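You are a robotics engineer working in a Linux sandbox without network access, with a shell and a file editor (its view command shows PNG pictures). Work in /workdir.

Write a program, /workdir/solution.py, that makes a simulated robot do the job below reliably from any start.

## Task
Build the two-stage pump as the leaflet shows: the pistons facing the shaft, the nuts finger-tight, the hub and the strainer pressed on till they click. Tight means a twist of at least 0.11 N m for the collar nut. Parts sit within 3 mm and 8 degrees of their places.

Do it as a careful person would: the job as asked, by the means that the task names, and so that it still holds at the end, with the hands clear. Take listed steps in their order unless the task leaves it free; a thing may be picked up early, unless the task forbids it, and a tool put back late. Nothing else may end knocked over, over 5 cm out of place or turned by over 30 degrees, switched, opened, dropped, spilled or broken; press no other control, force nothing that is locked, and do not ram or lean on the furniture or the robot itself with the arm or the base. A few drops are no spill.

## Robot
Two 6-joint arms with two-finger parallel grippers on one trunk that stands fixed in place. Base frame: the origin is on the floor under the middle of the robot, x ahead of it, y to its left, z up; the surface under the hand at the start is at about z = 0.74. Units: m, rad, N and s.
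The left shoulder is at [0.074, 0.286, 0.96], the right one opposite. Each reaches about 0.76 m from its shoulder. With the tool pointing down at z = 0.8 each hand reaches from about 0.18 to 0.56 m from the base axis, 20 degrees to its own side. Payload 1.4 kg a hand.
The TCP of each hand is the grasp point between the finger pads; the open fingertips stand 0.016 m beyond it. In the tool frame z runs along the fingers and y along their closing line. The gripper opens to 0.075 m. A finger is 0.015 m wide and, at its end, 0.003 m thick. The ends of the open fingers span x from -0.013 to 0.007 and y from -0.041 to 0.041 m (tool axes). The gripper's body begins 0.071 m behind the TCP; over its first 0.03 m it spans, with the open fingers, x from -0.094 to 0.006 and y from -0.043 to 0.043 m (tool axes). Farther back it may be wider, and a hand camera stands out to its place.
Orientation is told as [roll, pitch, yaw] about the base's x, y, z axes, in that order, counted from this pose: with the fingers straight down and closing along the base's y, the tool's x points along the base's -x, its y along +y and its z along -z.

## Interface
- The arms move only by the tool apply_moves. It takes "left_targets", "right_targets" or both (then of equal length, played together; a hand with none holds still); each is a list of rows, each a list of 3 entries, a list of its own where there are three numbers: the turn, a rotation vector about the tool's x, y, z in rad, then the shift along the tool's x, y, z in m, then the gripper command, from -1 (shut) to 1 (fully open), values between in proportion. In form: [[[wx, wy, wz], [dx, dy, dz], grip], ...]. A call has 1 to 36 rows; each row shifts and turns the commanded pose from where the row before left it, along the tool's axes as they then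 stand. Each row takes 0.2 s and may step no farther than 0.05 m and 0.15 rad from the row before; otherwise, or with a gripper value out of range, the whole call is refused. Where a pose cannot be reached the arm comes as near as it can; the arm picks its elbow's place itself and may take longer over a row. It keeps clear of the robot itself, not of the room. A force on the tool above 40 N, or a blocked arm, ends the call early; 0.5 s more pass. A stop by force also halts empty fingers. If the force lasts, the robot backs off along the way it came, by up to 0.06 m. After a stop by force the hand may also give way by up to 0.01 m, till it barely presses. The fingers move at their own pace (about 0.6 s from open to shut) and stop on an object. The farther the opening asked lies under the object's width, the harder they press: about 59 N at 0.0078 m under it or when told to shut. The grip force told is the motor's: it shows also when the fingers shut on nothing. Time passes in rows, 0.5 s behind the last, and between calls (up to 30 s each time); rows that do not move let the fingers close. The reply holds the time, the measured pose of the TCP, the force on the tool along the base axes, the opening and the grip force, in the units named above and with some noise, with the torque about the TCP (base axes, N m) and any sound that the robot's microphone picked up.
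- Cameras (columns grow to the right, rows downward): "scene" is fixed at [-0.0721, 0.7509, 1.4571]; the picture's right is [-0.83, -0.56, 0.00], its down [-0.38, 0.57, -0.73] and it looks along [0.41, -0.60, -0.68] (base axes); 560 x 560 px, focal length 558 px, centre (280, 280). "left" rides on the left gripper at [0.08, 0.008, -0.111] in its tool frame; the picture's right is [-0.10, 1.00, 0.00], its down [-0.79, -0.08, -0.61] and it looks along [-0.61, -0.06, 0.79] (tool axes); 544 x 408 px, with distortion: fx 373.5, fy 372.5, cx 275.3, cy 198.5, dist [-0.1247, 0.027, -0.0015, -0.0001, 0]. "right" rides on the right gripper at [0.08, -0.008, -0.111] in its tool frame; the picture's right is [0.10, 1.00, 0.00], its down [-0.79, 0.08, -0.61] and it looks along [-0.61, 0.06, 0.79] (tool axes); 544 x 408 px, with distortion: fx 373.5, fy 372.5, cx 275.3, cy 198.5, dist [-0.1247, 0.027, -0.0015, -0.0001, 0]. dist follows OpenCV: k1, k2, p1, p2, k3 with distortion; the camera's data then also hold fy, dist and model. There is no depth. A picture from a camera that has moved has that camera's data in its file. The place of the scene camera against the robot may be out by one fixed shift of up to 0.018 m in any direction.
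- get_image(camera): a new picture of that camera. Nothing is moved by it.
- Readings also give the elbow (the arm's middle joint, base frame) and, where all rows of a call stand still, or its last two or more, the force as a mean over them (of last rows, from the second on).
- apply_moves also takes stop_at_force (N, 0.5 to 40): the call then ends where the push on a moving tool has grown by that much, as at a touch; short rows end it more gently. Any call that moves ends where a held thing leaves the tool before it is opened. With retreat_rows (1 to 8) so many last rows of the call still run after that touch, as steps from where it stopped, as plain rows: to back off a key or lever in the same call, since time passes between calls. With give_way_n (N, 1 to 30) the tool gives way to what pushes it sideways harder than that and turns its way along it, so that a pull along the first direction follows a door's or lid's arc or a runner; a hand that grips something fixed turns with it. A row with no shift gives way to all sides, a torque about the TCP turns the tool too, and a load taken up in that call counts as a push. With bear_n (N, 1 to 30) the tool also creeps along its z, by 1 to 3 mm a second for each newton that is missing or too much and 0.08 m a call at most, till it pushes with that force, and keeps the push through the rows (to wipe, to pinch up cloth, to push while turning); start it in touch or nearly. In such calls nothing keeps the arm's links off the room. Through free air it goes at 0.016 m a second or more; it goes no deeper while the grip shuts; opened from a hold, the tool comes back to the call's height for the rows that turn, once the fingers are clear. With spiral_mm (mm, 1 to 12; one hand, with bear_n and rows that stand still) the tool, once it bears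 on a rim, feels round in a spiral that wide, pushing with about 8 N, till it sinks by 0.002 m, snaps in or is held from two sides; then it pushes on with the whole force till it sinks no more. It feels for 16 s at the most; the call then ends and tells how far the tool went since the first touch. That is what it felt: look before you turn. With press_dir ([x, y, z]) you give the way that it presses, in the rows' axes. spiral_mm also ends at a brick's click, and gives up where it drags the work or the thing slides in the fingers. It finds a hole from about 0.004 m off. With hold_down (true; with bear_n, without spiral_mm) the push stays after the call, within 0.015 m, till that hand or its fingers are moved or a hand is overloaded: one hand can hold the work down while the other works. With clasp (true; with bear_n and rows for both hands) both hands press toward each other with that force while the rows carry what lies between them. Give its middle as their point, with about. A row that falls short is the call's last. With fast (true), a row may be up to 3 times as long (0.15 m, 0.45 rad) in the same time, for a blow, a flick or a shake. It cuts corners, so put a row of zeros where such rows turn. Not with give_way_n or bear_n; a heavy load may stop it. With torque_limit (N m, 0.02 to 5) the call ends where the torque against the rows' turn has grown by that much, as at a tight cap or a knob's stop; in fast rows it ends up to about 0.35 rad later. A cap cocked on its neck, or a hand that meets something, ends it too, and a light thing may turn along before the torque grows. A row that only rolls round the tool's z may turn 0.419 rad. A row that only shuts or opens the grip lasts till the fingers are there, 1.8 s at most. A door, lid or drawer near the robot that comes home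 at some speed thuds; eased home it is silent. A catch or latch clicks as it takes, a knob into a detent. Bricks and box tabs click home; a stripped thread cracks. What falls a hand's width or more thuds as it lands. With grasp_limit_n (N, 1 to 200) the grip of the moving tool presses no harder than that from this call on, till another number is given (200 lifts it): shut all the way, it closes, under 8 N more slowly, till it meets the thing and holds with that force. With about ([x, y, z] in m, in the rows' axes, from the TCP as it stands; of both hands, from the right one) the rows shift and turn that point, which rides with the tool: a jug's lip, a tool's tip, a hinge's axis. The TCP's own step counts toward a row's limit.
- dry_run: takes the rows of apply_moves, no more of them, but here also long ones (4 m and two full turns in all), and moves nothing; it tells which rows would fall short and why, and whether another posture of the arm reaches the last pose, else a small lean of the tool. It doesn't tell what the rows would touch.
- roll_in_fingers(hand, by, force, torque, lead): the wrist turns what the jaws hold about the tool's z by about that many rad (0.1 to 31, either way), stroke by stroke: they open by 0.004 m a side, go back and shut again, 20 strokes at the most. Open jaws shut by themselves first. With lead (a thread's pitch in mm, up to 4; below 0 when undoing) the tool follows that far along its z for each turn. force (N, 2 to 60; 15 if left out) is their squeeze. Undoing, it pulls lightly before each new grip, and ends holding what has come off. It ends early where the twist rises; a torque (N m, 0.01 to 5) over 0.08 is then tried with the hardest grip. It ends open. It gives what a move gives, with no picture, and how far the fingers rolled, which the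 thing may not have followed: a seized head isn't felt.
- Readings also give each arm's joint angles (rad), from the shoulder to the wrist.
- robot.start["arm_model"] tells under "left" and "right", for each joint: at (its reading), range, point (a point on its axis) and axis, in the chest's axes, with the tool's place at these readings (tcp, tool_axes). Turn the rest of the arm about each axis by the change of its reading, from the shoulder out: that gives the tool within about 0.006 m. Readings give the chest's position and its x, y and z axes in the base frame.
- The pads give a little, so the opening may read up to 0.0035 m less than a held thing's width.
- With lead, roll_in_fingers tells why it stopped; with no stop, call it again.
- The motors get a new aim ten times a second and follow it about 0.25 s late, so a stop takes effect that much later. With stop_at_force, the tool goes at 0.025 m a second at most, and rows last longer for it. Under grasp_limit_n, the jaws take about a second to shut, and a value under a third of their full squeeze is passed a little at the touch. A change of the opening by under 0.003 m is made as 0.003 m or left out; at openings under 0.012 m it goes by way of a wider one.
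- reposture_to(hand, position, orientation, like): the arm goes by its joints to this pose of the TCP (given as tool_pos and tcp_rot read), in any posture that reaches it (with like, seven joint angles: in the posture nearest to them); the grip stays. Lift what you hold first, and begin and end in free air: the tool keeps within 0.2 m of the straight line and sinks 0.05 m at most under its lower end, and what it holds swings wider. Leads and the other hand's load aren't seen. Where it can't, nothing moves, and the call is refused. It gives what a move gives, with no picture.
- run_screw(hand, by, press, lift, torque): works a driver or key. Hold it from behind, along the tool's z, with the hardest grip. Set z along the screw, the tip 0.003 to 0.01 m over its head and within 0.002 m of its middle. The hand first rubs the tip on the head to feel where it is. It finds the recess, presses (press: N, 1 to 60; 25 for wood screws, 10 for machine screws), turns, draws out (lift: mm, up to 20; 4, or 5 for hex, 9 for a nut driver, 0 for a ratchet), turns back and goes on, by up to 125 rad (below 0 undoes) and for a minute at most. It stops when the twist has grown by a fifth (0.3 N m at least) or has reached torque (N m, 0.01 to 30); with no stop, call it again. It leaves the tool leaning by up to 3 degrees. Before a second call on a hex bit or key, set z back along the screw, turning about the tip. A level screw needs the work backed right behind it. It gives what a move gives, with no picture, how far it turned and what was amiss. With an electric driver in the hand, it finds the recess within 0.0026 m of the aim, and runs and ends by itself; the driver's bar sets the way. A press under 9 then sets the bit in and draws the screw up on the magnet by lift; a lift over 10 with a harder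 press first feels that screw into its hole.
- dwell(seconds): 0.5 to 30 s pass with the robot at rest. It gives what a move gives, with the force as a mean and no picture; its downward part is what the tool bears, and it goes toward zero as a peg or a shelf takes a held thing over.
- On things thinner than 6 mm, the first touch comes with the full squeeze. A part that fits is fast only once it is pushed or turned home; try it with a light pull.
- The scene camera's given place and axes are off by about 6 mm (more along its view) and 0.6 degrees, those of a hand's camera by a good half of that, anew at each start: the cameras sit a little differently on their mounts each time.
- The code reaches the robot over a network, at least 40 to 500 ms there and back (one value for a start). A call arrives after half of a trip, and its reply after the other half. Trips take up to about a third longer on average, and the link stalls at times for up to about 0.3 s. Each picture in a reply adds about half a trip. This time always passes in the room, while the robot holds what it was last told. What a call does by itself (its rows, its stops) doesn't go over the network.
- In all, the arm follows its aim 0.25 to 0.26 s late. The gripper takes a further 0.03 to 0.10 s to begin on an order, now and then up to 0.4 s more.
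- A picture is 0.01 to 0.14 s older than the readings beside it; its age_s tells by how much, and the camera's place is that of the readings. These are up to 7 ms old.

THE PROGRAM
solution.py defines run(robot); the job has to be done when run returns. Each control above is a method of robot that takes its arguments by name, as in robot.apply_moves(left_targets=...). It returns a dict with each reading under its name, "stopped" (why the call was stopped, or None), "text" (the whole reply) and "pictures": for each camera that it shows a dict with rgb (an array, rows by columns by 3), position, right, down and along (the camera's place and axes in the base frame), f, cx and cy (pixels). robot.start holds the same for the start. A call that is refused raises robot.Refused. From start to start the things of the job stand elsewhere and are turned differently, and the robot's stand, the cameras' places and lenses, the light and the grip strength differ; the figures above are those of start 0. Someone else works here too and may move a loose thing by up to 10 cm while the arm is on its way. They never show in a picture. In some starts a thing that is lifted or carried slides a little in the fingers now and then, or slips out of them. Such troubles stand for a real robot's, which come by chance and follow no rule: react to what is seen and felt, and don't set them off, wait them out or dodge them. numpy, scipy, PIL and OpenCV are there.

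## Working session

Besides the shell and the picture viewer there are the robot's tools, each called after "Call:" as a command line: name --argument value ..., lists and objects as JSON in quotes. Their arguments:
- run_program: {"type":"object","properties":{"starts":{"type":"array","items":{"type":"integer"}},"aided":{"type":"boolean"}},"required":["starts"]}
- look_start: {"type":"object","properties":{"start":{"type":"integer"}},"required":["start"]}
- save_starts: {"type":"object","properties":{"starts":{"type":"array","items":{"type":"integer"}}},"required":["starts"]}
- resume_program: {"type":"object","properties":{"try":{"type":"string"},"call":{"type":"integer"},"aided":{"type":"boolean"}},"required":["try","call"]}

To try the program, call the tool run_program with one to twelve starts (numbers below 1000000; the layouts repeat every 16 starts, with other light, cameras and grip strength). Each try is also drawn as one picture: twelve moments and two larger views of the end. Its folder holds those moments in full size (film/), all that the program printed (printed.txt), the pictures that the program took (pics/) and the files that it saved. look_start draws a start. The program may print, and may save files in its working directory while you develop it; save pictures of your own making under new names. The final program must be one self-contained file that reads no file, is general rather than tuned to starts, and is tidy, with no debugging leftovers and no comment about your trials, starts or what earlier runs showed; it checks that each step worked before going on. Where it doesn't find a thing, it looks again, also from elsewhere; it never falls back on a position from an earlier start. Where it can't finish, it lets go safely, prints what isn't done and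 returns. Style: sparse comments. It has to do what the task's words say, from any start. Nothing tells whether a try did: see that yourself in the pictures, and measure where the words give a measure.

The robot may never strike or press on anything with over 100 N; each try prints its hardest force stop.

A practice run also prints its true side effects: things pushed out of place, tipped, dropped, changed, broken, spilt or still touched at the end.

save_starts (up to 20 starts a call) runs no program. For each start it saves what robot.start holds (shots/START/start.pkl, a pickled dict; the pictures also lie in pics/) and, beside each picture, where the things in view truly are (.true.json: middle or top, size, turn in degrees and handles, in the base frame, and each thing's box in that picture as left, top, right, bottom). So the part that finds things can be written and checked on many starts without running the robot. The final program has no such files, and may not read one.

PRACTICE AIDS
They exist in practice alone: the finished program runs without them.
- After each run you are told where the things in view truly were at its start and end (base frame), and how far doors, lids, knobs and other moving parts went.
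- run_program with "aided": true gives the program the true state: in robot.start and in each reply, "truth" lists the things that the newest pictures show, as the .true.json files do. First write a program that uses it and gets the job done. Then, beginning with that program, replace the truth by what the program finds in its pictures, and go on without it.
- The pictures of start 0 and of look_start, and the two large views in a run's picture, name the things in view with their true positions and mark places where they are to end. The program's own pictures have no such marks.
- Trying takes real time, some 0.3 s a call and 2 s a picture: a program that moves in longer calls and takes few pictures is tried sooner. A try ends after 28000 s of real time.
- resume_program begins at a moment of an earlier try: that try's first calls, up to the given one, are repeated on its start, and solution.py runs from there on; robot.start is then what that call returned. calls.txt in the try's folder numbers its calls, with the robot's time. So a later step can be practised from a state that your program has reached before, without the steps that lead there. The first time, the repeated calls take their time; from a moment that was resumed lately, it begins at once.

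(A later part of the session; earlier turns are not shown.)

```bash
cd /workdir && cat src/75_handle.py
```

```text
# ---------------------------------------------------------------- taking, setting down and fitting one part

class Handler:
    def __init__(self, survey, planner):
        self.survey, self.planner, self.scene, self.arms = survey, planner, survey.scene, survey.arms

    def see_part(self, arm, view, part, spread):
        """Fits a resting part; what it seems to be off in height is put down to the arm."""
        others = self.survey.nearby(arm, view, [part])
        fit = refit(view, part.kind, part.pose, others, spread)
        note("  part", fit.quality, fit.weakest, fit.count, fit.state * 1e3)  #dbg
        show(view, "part", [(view, part.kind.shape, fit.move @ part.pose, others)])  #dbg
        if fit.quality < 0.33:
            return False
        part.pose = fit.move @ part.pose
        if part.kind is PLATE:
            spin_plate(view, part, others)
        if part.upright:
            part.pose = shifted(part.pose, -Z * fit.state[2])
            arm.offset = frame(-Z * fit.state[2]) @ arm.offset
        return True

    def see_held(self, arm, view, loose=False):
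        """Fits the part in the fingers, where it may have slid."""
        part, kind, pose = arm.load, arm.load.kind, view.tool @ arm.hold
        axis = pose[:3, 2]
        across = unit(np.cross(view.tool[:3, 1], axis))
        about = frame(carry(view.tool, Z * 0.01), np.c_[across, np.cross(axis, across), axis])
        sights = [(view, kind.shape, pose, self.survey.nearby(arm, view, [part]))]
        spin = 2 if kind.period else 0
        fit = Fit(sights, about, sizes((1.2, 0.4, 1.2), (0.3, 0.8, spin)), (5, 3, 2))
        sigma = sizes((3, 2, 3), (15, 5, 8)) if loose else sizes((3, 0.5, 4), (0.5, 6, 2 * spin))
        wide = best_fit(sights, about, sigma, (10, 6, 3, 2), scatter(sigma, 24 if loose or fit.quality < 0.4 else 4))
        note("  held", fit.quality, fit.count, fit.state * 1e3, "wide", wide.quality, wide.state * 1e3)  #dbg
        if wide.quality > fit.quality + 0.04:
            fit = wide
        part.pose = fit.move @ pose
        if kind is PLATE:
            part.pose = Fit([(view, PLATE_HOLES, part.pose, sights[0][3] + [(PLATE_BOSS, part.pose)])], part.pose,
                            sizes(0, (0, 0, 2)), (5, 3, 2)).move @ part.pose
        show(view, "held", [(view, kind.shape, part.pose, sights[0][3])])  #dbg
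        if fit.quality < 0.25:
            raise Trouble(f"the {kind.name} isn't seen in the hand")
        arm.hold = inv(view.tool) @ part.pose

    def see_fitted(self, arm, view, part):
        """Follows a fitted part, which may lean and turn in its play."""
        kind, others = part.kind, self.survey.nearby(arm, view, [part])
        if kind is SHAFT and not self.scene.fitted(ECCENTRIC):
            poses = [part.pose @ flat(yaw=k * kind.period) for k in range(10)]
            scores = 0.6 * part.spins + spin_scores(view, kind.shape, poses, others)
            note("  throw", scores - scores.max())  #dbg
            part.pose, part.spins = poses[scores.argmax()], np.roll(scores, -scores.argmax())
        sigma = sizes(0.3, (0.7, 0.7, 4 if kind.period else 0))
        starts = [sizes(0, (0, 0, turn)) for turn in ((0, 9, -9, 18) if kind in (IDLER, HUB) else (0,))]
        if kind is NUT:
            sigma = sizes((0.3, 0.3, 4), (0, 0, 20))
            starts = [sizes((0, 0, drop), (0, 0, turn)) for drop in (0, -2.5) for turn in (0, 20, -20)]
        fit = best_fit([(view, kind.shape, part.pose, others)], part.pose, sigma, (6, 3, 2), starts)
        note("  fitted", kind.name, fit.quality, fit.count, fit.state * 1e3, untwist(inv(self.scene.pump) @ fit.move @ part.pose) * 1e3)  #dbg
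        show(view, "fitted", [(view, kind.shape, fit.move @ part.pose, others)])  #dbg
        if fit.quality > 0.3:
            part.pose = fit.move @ part.pose
        return fit.quality > 0.3

    def approach(self, plan):
        """Looks at the part from above; tells whether the plan still holds."""
        arm, part, scene = plan.arm, plan.part, self.scene
        relief, pose = scene.relief(), part.pose @ plan.grasp.pose
        self.survey.make_way(arm, relief)
        height = max(relief.rise(pose[None], hand_cloud(SPAN), MARGIN)[0] + 0.015, 0.045)
        arm.travel(shifted(pose, Z * height), relief, plan.grasp.opening + 0.03)
        view = arm.look()
        self.survey.locate(arm, view)
        seen = take_stock(view, scene, close=True)
        show(view, "stock", [(view, *other.solid, ()) for other in scene.loose()])  #dbg
        note("  seen", [other.kind.name for other in seen], gaps((part.pose @ plan.grasp.pose)[None], pose[None])[0] * 1e3)  #dbg
        if part not in seen and not self.see_part(arm, view, part, 5):
            part.belief = 0
            scene.sort_out()
            self.survey.search(part.kind, part.middle)
            return False
        cost = pose_costs(arm, part.kind, part.pose[None], [plan.grasp], scene.relief([part]))[0, 0]
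        moved = gaps((part.pose @ plan.grasp.pose)[None], pose[None])[0]
        return cost < plan.cost + 0.8 and norm(moved[:3]) < 0.02 and norm(moved[3:]) < 0.25

    def grab(self, plan):
        arm, part, grasp = plan.arm, plan.part, plan.grasp
        pose = part.pose @ grasp.pose
        arm.failures.append(pose)
        height = max(self.scene.relief().rise(pose[None], hand_cloud(grasp.opening), 8)[0], 0) + 5 * MM
        arm.grip = grip_for(grasp.opening)
        arm.nudge(shifted(pose, Z * height))
        for _ in range(2):
            if not self.see_part(arm, arm.look(), part, 2.5):
                raise Trouble(f"the {part.kind.name} isn't where it was")
            pose = part.pose @ grasp.pose
            far = norm(arm.gap(pose)[:2]) > 4 * MM
            arm.settle(shifted(pose, Z * height), MM, 3)
            if not far:
                break
        if arm.sink(pose) > 2.5 * MM:
            raise Trouble(f"the fingers meet something by the {part.kind.name}")
        hold = inv(arm.pose) @ part.pose
        arm.shut(15 if part.kind is SPIDER else 200)
        note("  closed", arm.opening * 1e3, grasp.width * 1e3, untwist(hold @ grasp.pose) * 1e3, arm.force)  #dbg
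        if not -5 * MM < arm.opening - grasp.width < 3 * MM or arm.opening < 1.5 * MM:
            arm.open(grasp.opening)
            raise Trouble(f"the fingers miss the {part.kind.name}")
        hold[1, 3] = inv(grasp.pose)[1, 3]
        arm.take(part, hold)
        arm.shift(Z * 0.012)
        arm.check_load()
        self.see_held(arm, arm.look(), loose=grasp.price > 0.9)
        arm.failures.pop()

    def release(self, arm):
        part = arm.load
        arm.relax()
        part.pose = arm.pose @ arm.hold
        arm.open(arm.opening + 8 * MM)
        arm.load = None
        rise = Relief([carry(part.pose, part.kind.skin)]).rise(arm.pose[None], arm.cloud(), 8)[0]
        arm.shift(Z * (max(rise, 0) + 8 * MM))

    def set_down(self, arm, goal):
        part, relief = arm.load, self.scene.relief([arm.load])
        arm.travel(shifted(goal, Z * 0.015) @ inv(arm.hold), relief)
        self.see_held(arm, arm.look())
        arm.settle(shifted(goal, Z * 0.008) @ inv(arm.hold), 2 * MM)
        arm.press(4, 0.014)
        arm.check_load()
        note("  down", self.height(arm, goal) * 1e3)  #dbg
        self.release(arm)
        part.pose = shifted(goal, (part.pose[:3, 3] - goal[:3, 3]) * [1, 1, 0])
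        part.belief, part.range, part.spins = 5.0, 0.3, 0.0
        self.scene.sort_out()

    def put_aside(self, arm, seat=None):
        """Sets down what the arm holds, upright if it can."""
        part, planner = arm.load, self.planner
        plan = seat and seat.kind is part.kind and planner.place(arm, *planner.stages(part, seat))
        plan = plan or planner.place(arm, *planner.stands(part))
        plan = plan or len(part.kind.rests) > 1 and planner.place(arm, *planner.stands(part, False))
        if not plan:
            raise Failure(f"the {part.kind.name} can't be set down as it is held")
        self.set_down(arm, plan.goal)

    def fetch(self, seat, parts=None):
        """Ends with a part held so that it can go to the seat. Given parts are only stood where that is easy."""
        for _ in range(10):
            if not self.scene.loose(seat.kind):
                self.survey.search(seat.kind, self.scene.pump[:3, 3])
            plan = self.planner.choose(seat, parts or self.scene.loose(seat.kind), not parts)
            arm, part = plan.arm, plan.part
            note(part.kind.name, arm.side, plan.cost, plan.final, "tool", (part.pose @ plan.grasp.pose)[2, :2] / -DEG, part.middle, plan.grasp.width * 1e3)  #dbg
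            if not self.approach(plan):
                if parts and part not in self.scene.parts:
                    return None
                continue
            self.grab(plan)
            direct = plan.final and self.planner.place(arm, seat.goals, leeway=seat.leeway)
            if direct:
                return direct
            planned = not plan.final and self.planner.place(arm, plan.goal[None])
            if planned and planned.cost < plan.cost:
                self.set_down(arm, plan.goal)
            else:
                self.put_aside(arm, seat)
            if parts and part in parts and part.upright:
                return None
        raise Trouble(f"the {seat.kind.name} can't be taken")

    @staticmethod
    def height(arm, goal):
        return (arm.pose @ arm.hold)[2, 3] - goal[2, 3] + max(arm.force[2], 0) / RIGIDITY

    def sight(self, arm, seat):
        """Sees pump, held part and seat anew; gives the goal."""
        arm.check_load()
        view = arm.look()
        self.survey.locate(arm, view)
        self.see_held(arm, view)
        if seat.anchor:
            before = seat.anchor.pose
            self.see_fitted(arm, view, seat.anchor)
            seat.follow(seat.anchor.pose @ inv(before))
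        return seat.nearest(arm.load.pose)

    def align(self, arm, seat, height, within):
        """Brings the held part over its seat, by what the camera sees of both."""
        for _ in range(3):
            goal = self.sight(arm, seat)
            gap = gaps(shifted(goal, Z * height)[None], (arm.pose @ arm.hold)[None])[0]
            note("  align", gap * 1e3)  #dbg
            if norm(gap[:2]) < within and norm(gap[3:]) < 25 * within:
                break
            arm.settle(shifted(goal, Z * height) @ inv(arm.hold), 0.7 * within, 4)
            if norm(gap[:2]) < 2 * within and norm(gap[3:]) < 50 * within:
                break
        return goal

    def lower(self, arm, goal, short):
        """Presses lightly for as long as the part sinks; tells whether it has come near enough to the goal."""
        before = np.inf
        while before - 1.5 * MM > (height := self.height(arm, goal)) > short + 2.5 * MM:
            before = height
            arm.press(6, height)
            arm.check_load()
            note("  press", self.height(arm, goal) * 1e3, gaps(goal[None], (arm.pose @ arm.hold)[None])[0] * 1e3, arm.force, sounds(arm))  #dbg
        return height <= short + 2.5 * MM

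    def insert(self, arm, seat, goal):
        """Lowers the held part till it bears on its seat; gives the goal."""
        part, relief = arm.load, self.scene.relief([arm.load])
        height = max(relief.rise(goal[None], part.kind.cloud, 4)[0], seat.mouth) + 7 * MM
        arm.travel(shifted(goal, Z * height) @ inv(arm.hold), relief)
        goal, height = self.align(arm, seat, height, 1.2 * MM), seat.mouth + 3 * MM
        arm.sink(shifted(goal, Z * height) @ inv(arm.hold))
        for attempt in range(4):
            height = max(height, self.height(arm, goal))
            goal = self.align(arm, seat, height, 0.5 * MM)
            if self.lower(arm, goal, seat.short):
                return goal
            arm.press(8, spiral_mm=2 + attempt)
            note("  spiral", self.height(arm, goal) * 1e3, arm.force, sounds(arm))  #dbg
            if self.lower(arm, goal, seat.short):
                return goal
            height = self.height(arm, goal) + 3 * MM
            arm.relax()
            arm.shift(Z * 4 * MM)
        raise Trouble(f"the {part.kind.name} doesn't go into its place")

    def push(self, part, width, force):
        """Pushes on a fitted part with the fingertips `width` apart; tells how far above its place it stays."""
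        top, others = part.kind.height / MM, self.scene.relief([part])
        grasps = [grasp for pitch in (0, 7, 14, 20, 26, 32, 40)
                  for grasp in Grip(width, top, top + 8, slack=0).grasps(turns(15), pitch * DEG)]
        poses, plans = part.pose @ np.array([grasp.pose for grasp in grasps]), []
        for arm in self.arms:
            cost = pose_costs(arm, part.kind, part.pose[None], grasps, others)[0] + 0.3 * norm(gaps(poses, arm.pose[None]))
            plans.append(Plan(cost.min(), arm, part, grasps[cost.argmin()], poses[cost.argmin()]))
        if not (plan := cheapest(plans)):
            raise Failure(f"no hand has room to push the {part.kind.name} home")
        arm, relief, above = plan.arm, self.scene.relief(), shifted(plan.goal, Z * 0.012)
        self.survey.make_way(arm, relief)
        arm.travel(above, relief, width * MM)
        self.survey.locate(arm, arm.look())
        arm.settle(above, MM, 3)
        arm.press(force, 0.012)
        height = max(arm.force[2], 0) / RIGIDITY - arm.gap(plan.goal)[2]
        note("  pushed", height * 1e3, arm.force, sounds(arm))  #dbg
        arm.relax()
        arm.shift(Z * 0.015)
        return height

    def recover(self):
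        """Frees the hands after a mishap."""
        for arm in self.arms:
            part = arm.load
            if part and arm.holding:
                self.put_aside(arm)
            elif part:
                arm.load, part.belief, part.pose = None, 0, arm.pose @ arm.hold
                self.scene.sort_out()
                self.survey.search(part.kind, part.middle)
            rise = self.scene.relief().rise(arm.pose[None], arm.cloud(), MARGIN)[0]
            if rise > 0:
                arm.shift(Z * (rise + HEADROOM))
```

```bash
cd /workdir && cat src/00_base.py src/40_arm.py
```

```text
"""Assembles the two-stage pump of the leaflet with two arms and their hand cameras."""
import copy
import functools
import math

import cv2
import numpy as np
from scipy.ndimage import binary_erosion, maximum_filter1d
from scipy.spatial import ConvexHull
from scipy.spatial.transform import Rotation

MM = 1e-3
DEG = math.pi / 180
X, Y, Z = np.eye(3)
TABLE = 0.74


class Trouble(Exception):
    """Something went wrong in a step that may be tried again."""


class Failure(Exception):
    """The job can't go on."""


# ---------------------------------------------------------------- rigid frames

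def rot(vector):
    return cv2.Rodrigues(np.array(vector, float))[0]


def rotvec(matrix):
    return Rotation.from_matrix(matrix[:3, :3]).as_rotvec()


def frame(position=(0, 0, 0), rotation=None):
    result = np.eye(4)
    result[:3, 3] = position
    if rotation is not None:
        result[:3, :3] = rotation
    return result


def flat(x=0.0, y=0.0, z=0.0, yaw=0.0):
    return frame((x, y, z), rot(Z * yaw))


def twist(vector):
    return frame(vector[:3], rot(vector[3:]))


def untwist(pose):
    return np.r_[pose[:3, 3], rotvec(pose)]


def inv(pose):
    return frame(-pose[:3, :3].T @ pose[:3, 3], pose[:3, :3].T)


def carry(pose, points):
    return np.asarray(points) @ pose[:3, :3].T + pose[:3, 3]


def shifted(pose, vector):
    return frame(pose[:3, 3] + vector, pose[:3, :3])


def turned(pose, vector, about=None):
    about = pose[:3, 3] if about is None else about
    return frame(about, rot(vector)) @ frame(-about) @ pose


def yaw_of(pose):
    return math.atan2(pose[1, 0], pose[0, 0])


def tilt_of(pose):
    return math.acos(np.clip(pose[2, 2], -1, 1))


def wrap(angle, period=2 * math.pi):
    return (angle + period / 2) % period - period / 2


def norm(vector):
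    return np.linalg.norm(vector, axis=-1)


def unit(vector):
    return vector / np.maximum(norm(vector)[..., None], 1e-12)


def turns(step):
    return np.arange(0, 360, step) * DEG


def polar(radius, angle):
    return np.stack([radius * np.cos(angle), radius * np.sin(angle)], -1)


# ---------------------------------------------------------------- an arm with its gripper and camera

SPAN = 0.075
MARGIN, HEADROOM = 10, 8 * MM
TIP = 0.0155
STIFFNESS, RIGIDITY = 2000.0, 10000.0
MOUNTS = {"left": [0.0806, 0.0077, -0.1108, -0.4957, -0.5469, 1.6021],
          "right": [0.0806, -0.0077, -0.1108, -0.5330, -0.4832, 1.4163]}
FINGERS = {side: Shape(finger(side)) for side in (1, -1)}
FINGER_SKINS = {side: np.vstack([shape.skin(5), shape.points[shape.points[:, 2] > 0]]) + Z * MM
                for side, shape in FINGERS.items()}
BODY_SKIN = Shape([Prism(box(-94, 7, -46, 46), -101, -69), Prism(box(-78, 7, -30, 30), -70, -55),
                   Prism(circle(33, (-43, 0)), -220, -100), Prism(box(58, 104, -26, 26), -140, -95),
                   Prism(box(-20, 70, -20, 20), -150, -112)], step=8, cell=2).skin(8)


def hand_cloud(opening):
    return np.vstack([BODY_SKIN] + [skin + Y * side * opening / 2 for side, skin in FINGER_SKINS.items()])


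def grip_for(width):
    return min(2 * width / SPAN - 1, 1)


def between(start, goal, step=0.03, angle=0.12):
    """Poses along the straight way to the goal."""
    gap = gaps(goal[None], start[None])[0]
    count = int(max(norm(gap[:3]) / step, norm(gap[3:]) / angle)) + 1
    return [turned(shifted(start, gap[:3] * k / count), gap[3:] * k / count) for k in range(1, count + 1)]


class Arm:
    def __init__(self, robot, side):
        self.robot, self.side, self.chain = robot, side, Chain(robot.start, side)
        self.heard, self.failures = "", []
        self._take(robot.start)
        self.command, self.grip, self.offset = self.reading, 1.0, np.eye(4)
        self.told_mount = self.mount = twist(np.array(MOUNTS[side]))
        self.load, self.hold, self.width, self.squeeze = None, None, 0.0, 200

    def _take(self, reply):
        side = self.side
        self.reply, self.reading = reply, read_pose(reply, side)
        self.joints = np.array(reply[side + "_joint angles"])[JOINTS]
        self.opening, self.force = reply[side + "_opening"], np.array(reply[side + "_wrist_force"])
        self.heard += str(reply.get("heard", ""))

    @property
    def pose(self):
        return self.offset @ self.chain.true(self.reading, self.joints)

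    @property
    def aim(self):
        return self.offset @ self.chain.true(self.command, self.joints)

    def cloud(self):
        """Points on the hand and on what it holds, in the tool frame."""
        held = [carry(self.hold, self.load.kind.cloud)] if self.load else []
        return np.vstack([hand_cloud(self.opening)] + held)

    def move(self, aims, grips=None, joints=None, **options):
        """Plays a row for each aim (a true pose); tells whether all of them ran without a stop."""
        aims = inv(self.offset) @ np.array(aims)
        if joints is None:
            joints, room = self.chain.solve(aims, self.joints)
            if room.min() < -0.12:
                joints, room = self.chain.solve(aims)
            if room.min() < -0.12:
                self.fall_short(aims[-1])
        commands = np.linalg.inv(self.chain.warp(joints)) @ aims @ inv(self.chain.tool)
        rows, last, pace = [], self.command, 3 if options.get("fast") else 1
        for command, grip in zip(commands, grips or [self.grip] * len(commands)):
            for pose in between(last, command, 0.048 * pace, 0.145 * pace):
                step = untwist(inv(last) @ pose)
                rows.append((pose, [step[3:].round(6).tolist(), step[:3].round(6).tolist(), float(grip)]))
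                last = pose
        for first in range(0, len(rows), 36):
            poses, targets = zip(*rows[first:first + 36])
            self._take(self.robot.apply_moves(**{self.side + "_targets": list(targets)}, **options))
            self._follow([self.command, *poses], options)
            self.grip = targets[-1][2]
            dbg_lead(self)  #dbg
            if "out of reach" in self.reply["text"]:
                self.command = self.reading
                self.fall_short(aims[-1])
            if self.reply["stopped"]:
                return False
        return True

    def fall_short(self, goal):
        self.failures.append(goal)
        raise Trouble(f"the {self.side} arm can't reach there")

    def _follow(self, path, options):
        """Reckons where a call has left the commanded pose."""
        self.command = path[-1]
        if self.reply["stopped"]:
            path = np.array([pose for start, end in zip(path, path[1:]) for pose in [start, *between(start, end, MM, 0.01)]])
            self.command = path[norm(gaps(path, self.reading[None]) * [1, 1, 1, 0.1, 0.1, 0.1]).argmin()]
        gap = self.reading[:3, 3] - self.command[:3, 3]
        if "press_dir" in options:
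            way = self.command[:3, :3] @ options["press_dir"]
            lead = way * max(self.force[2] - 2, 0) / STIFFNESS
            self.command = shifted(self.command, lead + (gap if "spiral_mm" in options else way * (gap @ way)))
        elif self.reply["stopped"] and norm(gap) > 5 * MM:
            self.command = self.reading

    def shift(self, vector, step=0.02, **options):
        return self.move(between(self.aim, shifted(self.aim, vector), step), **options)

    def gap(self, goal):
        return gaps(goal[None], self.pose[None])[0]

    def nudge(self, goal, gain=1.0, **options):
        """Moves the command by what the readings say is still missing to the goal."""
        gap = self.gap(goal) * gain
        if self.force[2] > 7 and "stop_at_force" not in options:
            gap[2] = max(gap[2], 0)
        return self.move(between(self.aim, turned(shifted(self.aim, gap[:3]), gap[3:]), 0.008, 0.08), **options)

    def settle(self, goal, within=0.6 * MM, tries=5):
        """Works against the joints' friction till the readings put the tool at the goal."""
        for attempt in range(tries):
            gap = self.gap(goal)
            if norm(gap[:3] * [1, 1, 0.4]) < within and norm(gap[3:]) < 15 * within:
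                break
            self.nudge(goal, 0.9 if attempt < 2 else 0.6)

    def sink(self, goal, within=0.7 * MM):
        """Goes down to the goal, ready to stop at a touch; tells how far above it the tool has stayed."""
        stops = 0
        for attempt in range(5):
            gap = self.gap(goal)
            if stops > 1 or norm(gap[:3] * [1, 1, 0.7]) < within:
                break
            stops += not self.nudge(goal, 1.0 if attempt < 2 else 0.7, stop_at_force=7)
        return -self.gap(goal)[2]

    def press(self, force, depth=0.0, **options):
        """Lets the tool creep straight down, for about that depth, till it bears with that force."""
        way = self.aim[:3, :3].T @ -Z
        return self.move([self.aim] * min(int(max(depth, 0) / 0.003) + 4, 36), bear_n=force, press_dir=way.round(5).tolist(), **options)

    def relax(self):
        self.move([shifted(self.pose, Z * max(self.force[2], 0) / RIGIDITY)])

    def open(self, width, **options):
        self.move([self.aim], [grip_for(width)], **options)

    def shut(self, force=200):
        self.open(0, **({} if force == self.squeeze else {"grasp_limit_n": force}))
        self.squeeze = force

    def take(self, part, hold):
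        self.load, self.hold, self.width = part, hold, self.opening

    @property
    def holding(self):
        return self.opening > max(self.width - 6 * MM, self.width / 2)

    @property
    def clicked(self):
        return "snap" in self.heard or "click" in self.heard

    def check_load(self):
        if not self.holding:
            raise Trouble(f"the {self.load.kind.name} has slipped out")

    def adjust(self, view, fit, keep=True):
        """Takes a fit of fixed things, made about the tool, as a correction of where the tool is."""
        seen = inv(fit.move) @ view.tool
        if keep:
            self.chain.learn(view.joints, view.reading, seen, fit.info)
        modelled = self.chain.true(view.reading, view.joints)
        gap = np.linalg.solve(fit.info + np.diag(sizes(1.2, 0.2) ** -2), fit.info @ gaps(seen[None], modelled[None])[0])
        self.offset = turned(shifted(modelled, gap[:3]), gap[3:]) @ inv(modelled)
        self.place(view)

    def look(self):
        view = View(self.robot.get_image(camera=self.side)["pictures"][self.side])
        view.arm, view.joints, view.opening = self, self.joints, self.opening
        view.reading = view.told @ inv(self.told_mount)
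        self.place(view)
        return view

    def place(self, view):
        """Gives a view the camera pose that the present calibration implies, and masks the fingers in it."""
        view.pose = self.mount
        mask = np.zeros(view.rgb.shape[:2], np.uint8)
        for side, shape in FINGERS.items():
            for wedge in shape.pieces:
                pixels = view.pixels(wedge.corners() * MM + Y * side * view.opening / 2)
                cv2.fillConvexPoly(mask, cv2.convexHull(np.round(pixels).astype(np.int32)), 1)
        view.blocked = cv2.dilate(mask, np.ones((5, 5), np.uint8)) > 0
        view.tool = self.offset @ self.chain.true(view.reading, view.joints)
        view.pose = view.tool @ self.mount

    def find_mount(self, views):
        """Finds how the camera really sits from the edges of the fingers."""
        sights = []
        for view in views:
            view.pose = self.told_mount
            view.blocked = np.zeros_like(view.blocked)
            sights += [(view, shape, frame(Y * side * view.opening / 2), ()) for side, shape in FINGERS.items()]
        starts = [np.r_[0, 0, depth, 0, 0, 0] for depth in (0, 0.006, -0.006)]
        fit = best_fit(sights, self.told_mount, sizes((2, 2, 5), 0.2), (22, 12, 8, 5, 3, 2), starts)
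        self.mount = inv(fit.move) @ self.told_mount
        for view in views:
            self.place(view)
        return fit.quality

    def route(self, goal, relief, cloud):
        """Poses and joint angles of a way to the goal: straight up, over everything, straight down.
        Also tells how many of them lead up."""
        chain, start = self.chain, self.chain.true(self.command, self.joints)
        (last,), (room,) = chain.solve(goal)
        (first,), (cramped,) = chain.solve(start, self.joints)
        for tuck in (0, 0.3, 0.6, 1) if room > -0.05 else ():
            shares = np.linspace(0, 1, int(np.abs(last - first).max() / 0.09 + 14 * tuck) + 3)[:, None]
            joints = first + (last - first) * shares
            joints[:, 1:5] += tuck * np.sin(math.pi * shares) * ([0.25, 1.45, 1.2, 1.57] - joints[:, 1:5])
            readings = chain.nominal(joints)[0]
            poses = chain.warp(joints) @ readings @ chain.tool
            poses[0], poses[-1] = start, goal
            beside, above, _ = trunk_gaps(readings)
            rise = np.maximum(relief.rise(poses, cloud, MARGIN), np.where(beside < 0.012, -above, -1).max(1))
            rise = maximum_filter1d(np.maximum(rise + HEADROOM, 0), 3)
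            for k in range(len(rise)):
                rise = np.maximum(rise, rise[k] - 0.02 * np.abs(np.arange(len(rise)) - k))
            poses[:, 2, 3] += rise
            up, down = between(start, poses[0], 0.02), between(poses[-1], goal, 0.02)
            poses = np.array(up + list(poses) + [poses[-1]] + down)
            joints = np.vstack([[first] * len(up), joints, [last] * (len(down) + 1)])
            joints, room = chain.solve(poses, joints)
            if room.min() > max(min(cramped - 0.01, -0.07), -0.3):
                return poses, joints, len(up) + 1
        self.fall_short(goal)

    def travel(self, goal, relief, opening=None):
        """Goes to the goal; the fingers take a new opening once they are clear of everything."""
        self.offset, cloud, grip = np.eye(4), self.cloud(), self.grip
        if opening is not None:
            cloud, grip = np.vstack([cloud, hand_cloud(min(opening, SPAN))]), grip_for(opening)
        poses, joints, rising = self.route(goal, relief, cloud)
        grips = [self.grip] * rising + [grip] * (len(poses) - rising)
        if self.move(poses, grips, joints) and norm(self.gap(goal)[:3]) > 0.012:
            self.move([self.aim] * 3)
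        if self.reply["stopped"] or norm(self.gap(goal)[:3]) > 0.025:
            self.command = self.reading
            raise Trouble(f"the {self.side} arm didn't arrive")
        self.command = self.command @ twist(untwist(inv(self.command) @ self.reading) * 0.3)
```

```bash
cd /workdir && cat src/50_scene.py src/60_plan.py
```

```text
# ---------------------------------------------------------------- what stands on the table

class Grasp:
    """A tool pose in a part's frame, with the opening that holds the part and the one that passes it."""

    def __init__(self, pose, width, opening, price=0.0):
        self.pose, self.width, self.opening, self.price = pose, width, opening, price


class Grip:
    """Two faces of a part, `width` apart along y about `at`, that the fingertips may pass from `top` down to `low`.
    The part offers them again turned by each of `yaws`."""

    def __init__(self, width, low, top, yaws=range(0, 360, 10), at=(0, 0), slack=4.5):
        self.width, self.low, self.top, self.slack = np.array([width, low, top, slack]) * MM
        self.yaws, self.at = np.array(yaws) * DEG, np.array(at) * MM

    def grasps(self, yaws, pitch, roll=0.0, flip=0.0, rise=0.0, price=0.0):
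        """A positive pitch leans the hand toward its camera; a roll lifts one finger above the other."""
        cos, sin = math.cos(roll), math.sin(roll)
        depth = min(self.top - self.low - rise - self.slack * sin, (self.width * sin + 8 * MM) / cos if roll else 1)
        width, bite = self.width * cos + depth * sin, depth * cos - self.width * sin
        rotation = rot(X * roll) @ rot(Z * flip) @ rot(-Y * pitch) @ DOWN
        crossing = np.r_[np.clip(6 * math.sin(pitch), -4, 4) * MM, 0, TIP - max(abs(pitch) - 0.7, 0) * 8 * MM]
        drop = (6 * MM - abs(crossing[0])) * abs(math.sin(pitch))
        middle = np.r_[self.at + [0, (width * cos - self.width) / 2], self.top - depth + width * sin / 2 + drop]
        pose, price = frame(middle - rotation @ crossing, rotation), price + max(0.0, 6 - bite / MM) * 0.5
        return [Grasp(flat(yaw=yaw) @ pose, width, width + 2 * self.slack, price) for yaw in yaws if bite > 2.4 * MM]


def wall(outer, inner, low, top):
    """The grip with one finger in a ring's bore."""
    inner = math.sqrt(inner ** 2 - 36)
    return Grip(outer - inner, low, top, range(0, 360, 15), (0, -(outer + inner) / 2), slack=3.2)


class Kind:
    """A sort of part. It looks the same after a turn by `period` (0: round). It is fitted by its first grip."""

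    def __init__(self, name, pieces, count, period, grips, tilts=(), step=1.2):
        self.name, self.count, self.period, self.grips = name, count, period * DEG, grips
        self.shape = Shape(pieces, step, step / 2.4)
        self.skin, self.cloud = self.shape.skin(0.75 * step), self.shape.skin(4)
        self.height, self.radius = self.shape.high[2], norm(self.shape.hull[:, :2]).max()
        self.crown = self.cloud[self.cloud[:, 2] > 0.4 * self.height]
        self.rests = [self.rest(tilt * DEG) for tilt in (0, *tilts)]

    def rest(self, tilt):
        """The pose on level ground with the middle over the origin."""
        pose = frame(rotation=rot(Y * tilt)) @ frame(-self.shape.middle)
        return shifted(pose, -Z * carry(pose, self.shape.hull)[:, 2].min())


IDLER = Kind("idler gear", gear() + rod(6, 20, 41.5, 1.5, GREY), 1, 36, [Grip(12, 26, 40)])
SHAFT = Kind("drive shaft", shaft(), 1, 36, [Grip(15, 62, 87)], tilts=[98])
PLATE = Kind("port plate", port_plate(), 1, 360, [Grip(37, 9, 17.6), wall(18.4, 11.8, 8, 17.6)])
ECCENTRIC = Kind("eccentric bearing", bearing(20, 16.4, 12.6, 9.85, 13.8, WARM), 1, 0,
                 [Grip(40, 3, 13.8), wall(20, 9.85, 1, 13.8)])
PISTON = Kind("piston element", piston(), 3, 360,
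              [Grip(24, 11, 25.7, (0, 180), (-1, 0)), Grip(39.1, 10, 22, (90,), (0, 5.1))])
CARRIER = Kind("bearing carrier", carrier(), 1, 120, [Grip(43, 10, 19), wall(21.4, 17.85, 8.5, 19)])
NUT = Kind("collar nut", nut(), 3, 60, [Grip(13, 7, 16, range(30, 360, 60)), Grip(14, 5, 16, range(0, 180, 15))])
BEARING = Kind("shaft bearing", bearing(17.5, 14.8, 10.5, 7.7, 10.8, GREY), 1, 0,
               [Grip(35, 4.4, 10.8), wall(17.5, 7.7, 0.5, 10.8)])
SPACER = Kind("bronze spacer", [Prism(circle(11.9), 0, 9.7, WARM, rims=(0.6, 1)), hole(circle(7.8), 0, 9.7, rims=(0.3, 1))],
              1, 0, [Grip(24, 2.5, 9.7), wall(11.9, 7.8, 0.5, 9.7)])
HUB = Kind("coupling hub", hub(), 1, 120, [Grip(40, 3.5, 13), Grip(8.7, 14, 24, (90, 210, 330), (0, -15.3), 3.5)])
STRAINER = Kind("suction strainer", strainer(), 1, 0, [Grip(35, 30, 52)], tilts=[90])
SPIDER = Kind("drive spider", spider(), 1, 60,
              [Grip(40, 3.5, 10.3, range(0, 360, 60)), Grip(6.3, 0.5, 10.3, range(30, 360, 60), (18, 0), 3)])
BOARD = Kind("gear board", gear_board(), 1, 180, [], step=2.5)
KINDS = [BOARD, PLATE, CARRIER, SHAFT, STRAINER, IDLER, ECCENTRIC, HUB, SPIDER, BEARING, PISTON, SPACER, NUT]
HOUSING = Shape(housing(), 2.5, 1.0)
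HOUSING_SKIN = HOUSING.skin(1.0)
PLATE_HOLES, PLATE_BOSS = Shape(plate_holes()), Shape([Prism(circle(18.4), 7, 17.6)])


class Part:
    def __init__(self, kind, pose):
        self.kind, self.pose, self.fitted = kind, pose, False
        self.belief, self.range, self.lift, self.spins = 5.0, 0.0, 0.0, 0.0

    @property
    def solid(self):
        return self.kind.shape, self.pose

    @property
    def middle(self):
        return carry(self.pose, self.kind.shape.middle)

    @property
    def upright(self):
        return tilt_of(self.pose) < 0.5


class Relief:
    """The height of everything over the table. Where the hand is above it, it can also come and go straight up."""
    CELL, CORNER, SIZE = 1.5 * MM, np.array([-0.1, -0.8]), (740, 1070)

    def __init__(self, clouds=(), base=None):
        self.heights = np.full(self.SIZE, TABLE, np.float32) if base is None else base.heights.copy()
        for cloud in clouds:
            np.maximum.at(self.heights, self.cells(cloud), cloud[:, 2].astype(np.float32))
        self._grown = {}

    def cells(self, points):
        cell = np.clip((points[..., :2] - self.CORNER) / self.CELL, 0, np.array(self.SIZE) - 1).astype(np.int32)
        return cell[..., 0], cell[..., 1]

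    def grown(self, margin):
        if margin not in self._grown:
            size = 2 * round(margin * MM / self.CELL) + 1
            self._grown[margin] = cv2.dilate(self.heights, cv2.getStructuringElement(cv2.MORPH_ELLIPSE, (size, size)))
        return self._grown[margin]

    def rise(self, poses, cloud, margin):
        """How far each pose would have to rise for the cloud to clear all that is within `margin` mm sideways."""
        heights, result = self.grown(margin), [np.zeros(0)]
        for first in range(0, len(poses), 200):
            some = np.asarray(poses[first:first + 200], np.float32)
            points = cloud.astype(np.float32) @ some[:, :3, :3].transpose(0, 2, 1) + some[:, None, :3, 3]
            result.append((heights[self.cells(points)] - points[..., 2]).max(1))
        return np.concatenate(result)


def slab(x0, x1, y0, y1, height):
    grid = np.mgrid[x0:x1:MM, y0:y1:MM].reshape(2, -1).T
    return np.c_[grid, np.full(len(grid), height)]


class Scene:
    """The pump and the parts. `guesses` holds all that was ever sighted, `parts` the likeliest set of them."""

    def __init__(self):
        self.pump, self.guesses, self.parts = None, [], []
        self.ground = Relief([slab(-0.1, 0.155, -0.435, 0.435, 0.845)])
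        self.floor = self.ground

    def on_pump(self, x=0.0, y=0.0, z=0.0, yaw=0.0):
        return self.pump @ flat(x * MM, y * MM, z * MM, yaw)

    def by_pump(self, part):
        return (np.abs(carry(inv(self.pump), part.middle)[:2]) < 0.125).all()

    @staticmethod
    def in_reach(spot):
        return 0.16 < spot[0] < 0.73 and abs(spot[1]) < 0.62

    def loose(self, kind=None):
        return [part for part in self.parts if not part.fitted and kind in (None, part.kind)]

    def fitted(self, kind=None):
        return [part for part in self.parts if part.fitted and kind in (None, part.kind)]

    def missing(self):
        return [kind for kind in KINDS if sum(part.kind is kind and part.belief > 0.8 for part in self.parts) < kind.count]

    def fixed(self):
        return [(HOUSING, self.pump)] + [part.solid for part in self.fitted()]

    def solids(self, without=()):
        return [(HOUSING, self.pump)] + [part.solid for part in self.parts if part not in without]

    def sort_out(self):
        self.guesses, self.parts = [part for part in self.guesses if part.belief > 0], []
        for part in sorted(self.guesses, key=lambda part: -part.belief - 10 * part.fitted):
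            inside = any(other.kind.shape.envelops(carry(inv(other.pose) @ part.pose, part.kind.cloud)).mean() > 0.25
                         for other in self.loose() if norm(other.middle - part.middle) < 0.12)
            if part.fitted or not inside and sum(other.kind is part.kind for other in self.parts) < part.kind.count:
                self.parts.append(part)
        self.floor = Relief(self.skins([part for part in self.loose() if part.kind is not BOARD]), self.ground)

    def footings(self, kind, pose, eye):
        """The poses along the line of sight at which the part would rest on something."""
        middle, floor = carry(pose, kind.shape.middle), self.ground if kind is BOARD else self.floor
        foot = carry(pose, kind.shape.hull)[:, 2].min()
        slide = (eye - middle) / (eye - middle)[2]
        heights = floor.heights[floor.cells(middle + slide * (TABLE - foot + np.arange(0, 0.1, 0.002))[:, None])]
        for level in np.unique(heights.round(3)):
            placed = shifted(pose, slide * (level - foot))
            cloud = carry(placed, kind.cloud)
            sunk = floor.heights[floor.cells(cloud)] - cloud[:, 2] > 0.004
            if abs(floor.heights[floor.cells(carry(placed, kind.shape.middle))] - level) < 0.001 and sunk.mean() < 0.1:
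                yield placed

    def skins(self, without):
        return [carry(self.pump, HOUSING_SKIN)] + [carry(part.pose, part.kind.skin) for part in self.parts
                                                   if part not in without]

    def relief(self, without=()):
        """All that is known, with a ramp behind it where the leaflet may lean."""
        relief = Relief(self.skins(without), self.ground)
        xs, ys = (Relief.CORNER[k] + Relief.CELL * np.arange(Relief.SIZE[k]) for k in (0, 1))
        foot = np.where(np.abs(ys - self.pump[1, 3]) < 0.4, max(0.6, self.pump[0, 3] + 0.16), 0.8)
        for part in self.loose():
            beside = np.abs(ys - part.middle[1]) < 0.12
            foot[beside] = np.maximum(foot[beside], part.middle[0] + part.kind.radius + 0.025)
        relief.heights = np.maximum(relief.heights, np.clip(TABLE + 1.7 * (xs[:, None] - foot), 0, 1.03), dtype=np.float32)
        return relief

    def free_spots(self, part):
        """Places well clear of everything else, within the patch of table on which things were found."""
        grid = np.mgrid[0.2:0.6:0.02, -0.5:0.5:0.02].reshape(2, -1).T
        grid = grid[(grid @ self.patch[:, :2].T + self.patch[:, 2] < -part.kind.radius / 2).all(1)]
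        relief = self.relief([part])
        room = cv2.distanceTransform((relief.heights < TABLE + MM).astype(np.uint8), cv2.DIST_L2, 5) * Relief.CELL
        room = room[relief.cells(grid)] - part.kind.radius
        return grid[room > 0.022], room[room > 0.022]
# ---------------------------------------------------------------- choosing arm, grasp and pose

class Seat:
    """Where a part belongs. On its way down it has to find a hole or pin `mouth` mm above the goal. A light push
    may leave it `short` mm above the goal, and the fingers may be held up by `leeway` mm. The goals move with the
    `anchor`, if there is one."""

    def __init__(self, kind, goals, mouth, short=0, leeway=0, anchor=None):
        self.kind, self.goals, self.anchor = kind, np.array(goals), anchor
        self.mouth, self.short, self.leeway = mouth * MM, short * MM, leeway * MM

    def nearest(self, pose):
        return self.goals[norm(gaps(self.goals, pose[None])).argmin()]

    def follow(self, change):
        if self.kind is SHAFT:
            self.goals = self.goals @ flat(yaw=-yaw_of(change))
        else:
            self.goals = change @ self.goals


class Plan:
    def __init__(self, cost, arm, part, grasp, goal):
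        self.cost, self.arm, self.part, self.grasp, self.goal, self.final = cost, arm, part, grasp, goal, False


def cheapest(plans):
    return min((plan for plan in plans if plan and plan.cost < np.inf), key=lambda plan: plan.cost, default=None)


@functools.cache
def level_grasps(kind):
    grip = kind.grips[0]
    return [grasp for pitch in (0, 7, 14, 20, 26, 32, 40, -12, -24) for grasp in grip.grasps(grip.yaws, pitch * DEG)]


@functools.cache
def rough_grasps(kind):
    """Also shallow, steep and lopsided ones, which do for fetching a part from an awkward place."""
    grasps, first = list(level_grasps(kind)), kind.grips[0]
    for pitch in (46, 52, 60, -36):
        grasps += first.grasps(first.yaws, pitch * DEG)
    for grip in kind.grips:
        for flip in (0, math.pi)[:1 if len(grip.yaws) > 30 else 2]:
            for pitch in (0, 14, 26, 38, -14):
                for rise in (0, 11.5 * MM - grip.low)[:1 + (grip.low < 10 * MM)]:
                    grasps += grip.grasps(grip.yaws, pitch * DEG, 0, flip, rise, 1.0)
        for flip in (0, math.pi):
            for pitch in (0, 14, 26, -14):
                for roll in (12, 20, 27, 33):
                    grasps += grip.grasps(grip.yaws, pitch * DEG, roll * DEG, flip, 0, 1.5 + (roll / 22) ** 2)
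    return grasps


def grasps_of(part, rough=False):
    if part.upright:
        return rough_grasps(part.kind) if rough else level_grasps(part.kind)
    under, grip = math.atan2(-part.pose[2, 1], -part.pose[2, 0]), part.kind.grips[0]
    return [grasp for lean in np.arange(38, 125, 4) * DEG
            for grasp in grip.grasps([under], lean) + grip.grasps([under + math.pi], -lean)]


def lean_cost(poses):
    pitch = np.arcsin(np.clip(-poses[:, 2, 0], -1, 1))
    return np.where(pitch < -0.02, 0.3 + np.abs(pitch / (36 * DEG)) ** 2, np.abs(pitch / (28 * DEG)) ** 2.3)


def strain(arm, poses, lift=0.0):
    """A cost for nearing the arm's limits at the poses and up to `lift` above them; infinite beyond them."""
    joints, room = arm.chain.solve(poses)
    able = np.flatnonzero(room > 0)
    if len(able) and np.any(lift):
        raised = poses[able].copy()
        raised[:, 2, 3] += np.broadcast_to(lift, len(poses))[able]
        room[able] = np.minimum(room[able], arm.chain.solve(raised, joints[able])[1] + 0.03)
    awkward = 0.08 * joints[:, 5] ** 2 + 0.5 * (joints[:, 4] - 1.57) ** 2
    return np.where(room > 0, 4 * np.maximum(0.3 - room, 0) + awkward, np.inf)


def crowding(poses, openings, relief, leeway=0.0):
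    """A cost for how near the hand comes to things at the poses; infinite where it would touch."""
    cost = np.where(relief.rise(poses, BODY_SKIN, 6) < leeway - 4 * MM, 0.0, np.inf)
    for side, skin in FINGER_SKINS.items():
        fingers = poses.copy()
        fingers[:, :3, 3] += poses[:, :3, 1] * side * np.reshape(openings, (-1, 1)) / 2
        for margin, price in ((1.5, np.inf), (3, 1.0), (6, 0.4), (10, 0.15)):
            able = np.flatnonzero(np.isfinite(cost))
            cost[able[relief.rise(fingers[able], skin, margin) > leeway]] += price
    return cost


def pose_costs(arm, kind, places, grasps, others, leeway=0.0):
    """For each place of a part (rows) and each grasp (columns), the cost of having the hand there."""
    poses = (places[:, None] @ np.array([grasp.pose for grasp in grasps])).reshape(-1, 4, 4)
    cost = np.full(len(poses), np.inf)
    away = poses[:, :2, 3] - arm.chain.shoulder[:2]
    spin = np.arctan2(-poses[:, 0, 1], poses[:, 1, 1]) - np.arctan2(away[:, 1], away[:, 0])
    able = np.flatnonzero((poses[:, 2, 2] < -0.4) & (np.cos(spin) > -0.6) & (norm(away - 0.25 * poses[:, :2, 2]) < 0.56))
    lift = np.repeat(others.rise(places, kind.cloud, MARGIN), len(grasps))[able]
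    cost[able] = strain(arm, poses[able], np.maximum(lift, 0.02) + HEADROOM) + lean_cost(poses[able])
    able = np.flatnonzero(np.isfinite(cost))
    cost[able] += crowding(poses[able], np.tile([grasp.opening for grasp in grasps], len(places))[able], others, leeway)
    for failure in arm.failures:
        gap = gaps(poses[able], failure[None])
        cost[able] += 1.2 * (norm(gap[:, :2]) < 0.02) * (norm(gap[:, 3:]) < 0.4)
    return cost.reshape(len(places), len(grasps))


class Planner:
    def __init__(self, arms, scene):
        self.arms, self.scene = arms, scene

    def picks(self, arm, part, others, rough=False):
        """The grasps by which the arm can take the part, the cheapest first, and their costs."""
        grasps = grasps_of(part, rough)
        cost = pose_costs(arm, part.kind, part.pose[None], grasps, others)[0] + [grasp.price for grasp in grasps]
        order = np.argsort(cost)[:np.isfinite(cost).sum()]
        return [grasps[k] for k in order], cost[order]

    def effort(self, part, others, rough=True):
        return min(min(self.picks(arm, part, others, rough)[1], default=np.inf) for arm in self.arms)

    def move(self, part, goals, extra=0.0, leeway=0.0, most=200, rough=False):
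        """The cheapest way to take the part to one of the goals, each of which has its own extra cost."""
        others, plans = self.scene.relief([part]), []
        for arm in self.arms:
            grasps, picks = (column[:most] for column in self.picks(arm, part, others, rough))
            if len(grasps) and len(goals):
                cost = pose_costs(arm, part.kind, goals, grasps, others, leeway) + picks + np.reshape(extra, (-1, 1))
                goal, grasp = np.unravel_index(cost.argmin(), cost.shape)
                plans.append(Plan(cost.min(), arm, part, grasps[grasp], goals[goal]))
        return cheapest(plans)

    def place(self, arm, goals, extra=0.0, leeway=0.0):
        """The cheapest goal for what the arm holds, as it holds it."""
        part, grasp = arm.load, Grasp(inv(arm.hold), arm.opening, arm.opening + 7 * MM)
        if len(goals) == 0:
            return None
        cost = pose_costs(arm, part.kind, goals, [grasp], self.scene.relief([part]), leeway)[:, 0] + extra
        return cheapest([Plan(cost.min(), arm, part, grasp, goals[cost.argmin()])])

    def stands(self, part, upright=True):
        """Poses on free table, with a cost for each."""
        spots, room = self.scene.free_spots(part)
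        reach = norm(spots[:, None] - [arm.chain.shoulder[:2] for arm in self.arms])
        cost = 20 * np.maximum(0.06 - room, 0) + 5 * np.abs(reach - 0.36).min(1) + norm(spots - part.middle[:2]) / 2
        chosen = []
        for bias in (0, 8 * np.maximum(reach.max(1) - 0.42, 0), 4 * norm(spots - part.middle[:2])):
            for _ in range(min(4, len(spots))):
                chosen.append(np.argmin(cost + bias + 9 * (norm(spots[:, None] - spots[chosen]) < 0.05).any(1)))
        yaws, rest = np.arange(0, 360, 30) * DEG, np.eye(4) if upright else part.kind.rests[1]
        poses = [flat(*spots[k], TABLE, yaw) @ rest for k in chosen for yaw in yaws]
        return np.array(poses).reshape(-1, 4, 4), np.repeat(cost[chosen], len(yaws))

    def stages(self, part, seat):
        """Upright poses on free table, with the cost of going on from each to the seat."""
        kind, others, grasps = part.kind, self.scene.relief([part]), level_grasps(part.kind)
        stands, cost = self.stands(part)
        rest = np.full(len(stands), np.inf)
        for arm in self.arms if len(stands) else ():
            seating = pose_costs(arm, kind, seat.goals, grasps, others, seat.leeway).min(0)
            best = np.argsort(seating)[:16]
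            rest = np.minimum(rest, (pose_costs(arm, kind, stands, [grasps[k] for k in best], others) + seating[best]).min(1))
        best = np.argsort(cost + rest)[:min(70, np.isfinite(rest).sum())]
        return stands[best], (cost + rest)[best]

    def staging(self, part, seat):
        return self.move(part, *self.stages(part, seat), most=40, rough=True)

    def relaying(self, part, _):
        """The cheapest way to lay a lying part where it can be stood up."""
        if part.upright:
            return None
        (stands, cost), others = self.stands(part, False), self.scene.relief([part])
        righting = [grasp for grasp in grasps_of(part) if grasp.pose[2, 2] < -0.5]
        cost += np.min([pose_costs(arm, part.kind, stands, righting, others).min(1) for arm in self.arms], 0)
        return self.move(part, stands, cost, most=24)

    def clearing(self, part, _):
        """The cheapest way to set aside a neighbour that keeps the hand off the part."""
        plans, now = [], self.effort(part, self.scene.relief([part]))
        for other in self.scene.loose():
            if now > 3 and other is not part and other.kind is not BOARD and norm(other.middle - part.middle) < 0.2:
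                then = self.effort(part, self.scene.relief([part, other]))
                if then < now - 2:
                    stands, cost = self.stands(other, other.upright)
                    far = norm(stands[:, :2, 3] - part.middle[:2]) > 0.15
                    plans.append(self.move(other, stands[far], cost[far] + then, most=24, rough=True))
        return cheapest(plans)

    def shut_in(self):
        """The loose parts that would be hard to take once the pump has grown."""
        grid = slab(-0.06, 0.06, -0.06, 0.06, 0.103)
        built = [carry(self.scene.pump, grid[norm(grid[:, :2]) < 0.06]), carry(self.scene.on_pump(z=107), HUB.skin)]
        for part in self.scene.loose():
            now = self.scene.relief([part])
            later = Relief(built, now)
            if part.kind not in (BOARD, IDLER, SHAFT) and self.effort(part, later, False) > 3:
                if self.effort(part, later) > max(self.effort(part, now) + 1, 4):
                    yield part

    def choose(self, seat, parts, direct=True):
        """The next move toward filling the seat with one of the parts."""
        best = cheapest(self.move(part, seat.goals, leeway=seat.leeway) for part in parts if direct and part.upright)
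        if best:
            best.final = True
        for detour, price in ((self.staging, 2.0), (self.clearing, 6.0), (self.relaying, 11.0)):
            if not best or best.cost > price + 2:
                plan = cheapest(detour(part, seat) for part in parts)
                if plan:
                    plan.cost += price
                    best = cheapest([best, plan])
        if not best:
            raise Trouble(f"no way is found to take the {seat.kind.name}")
        return best
```

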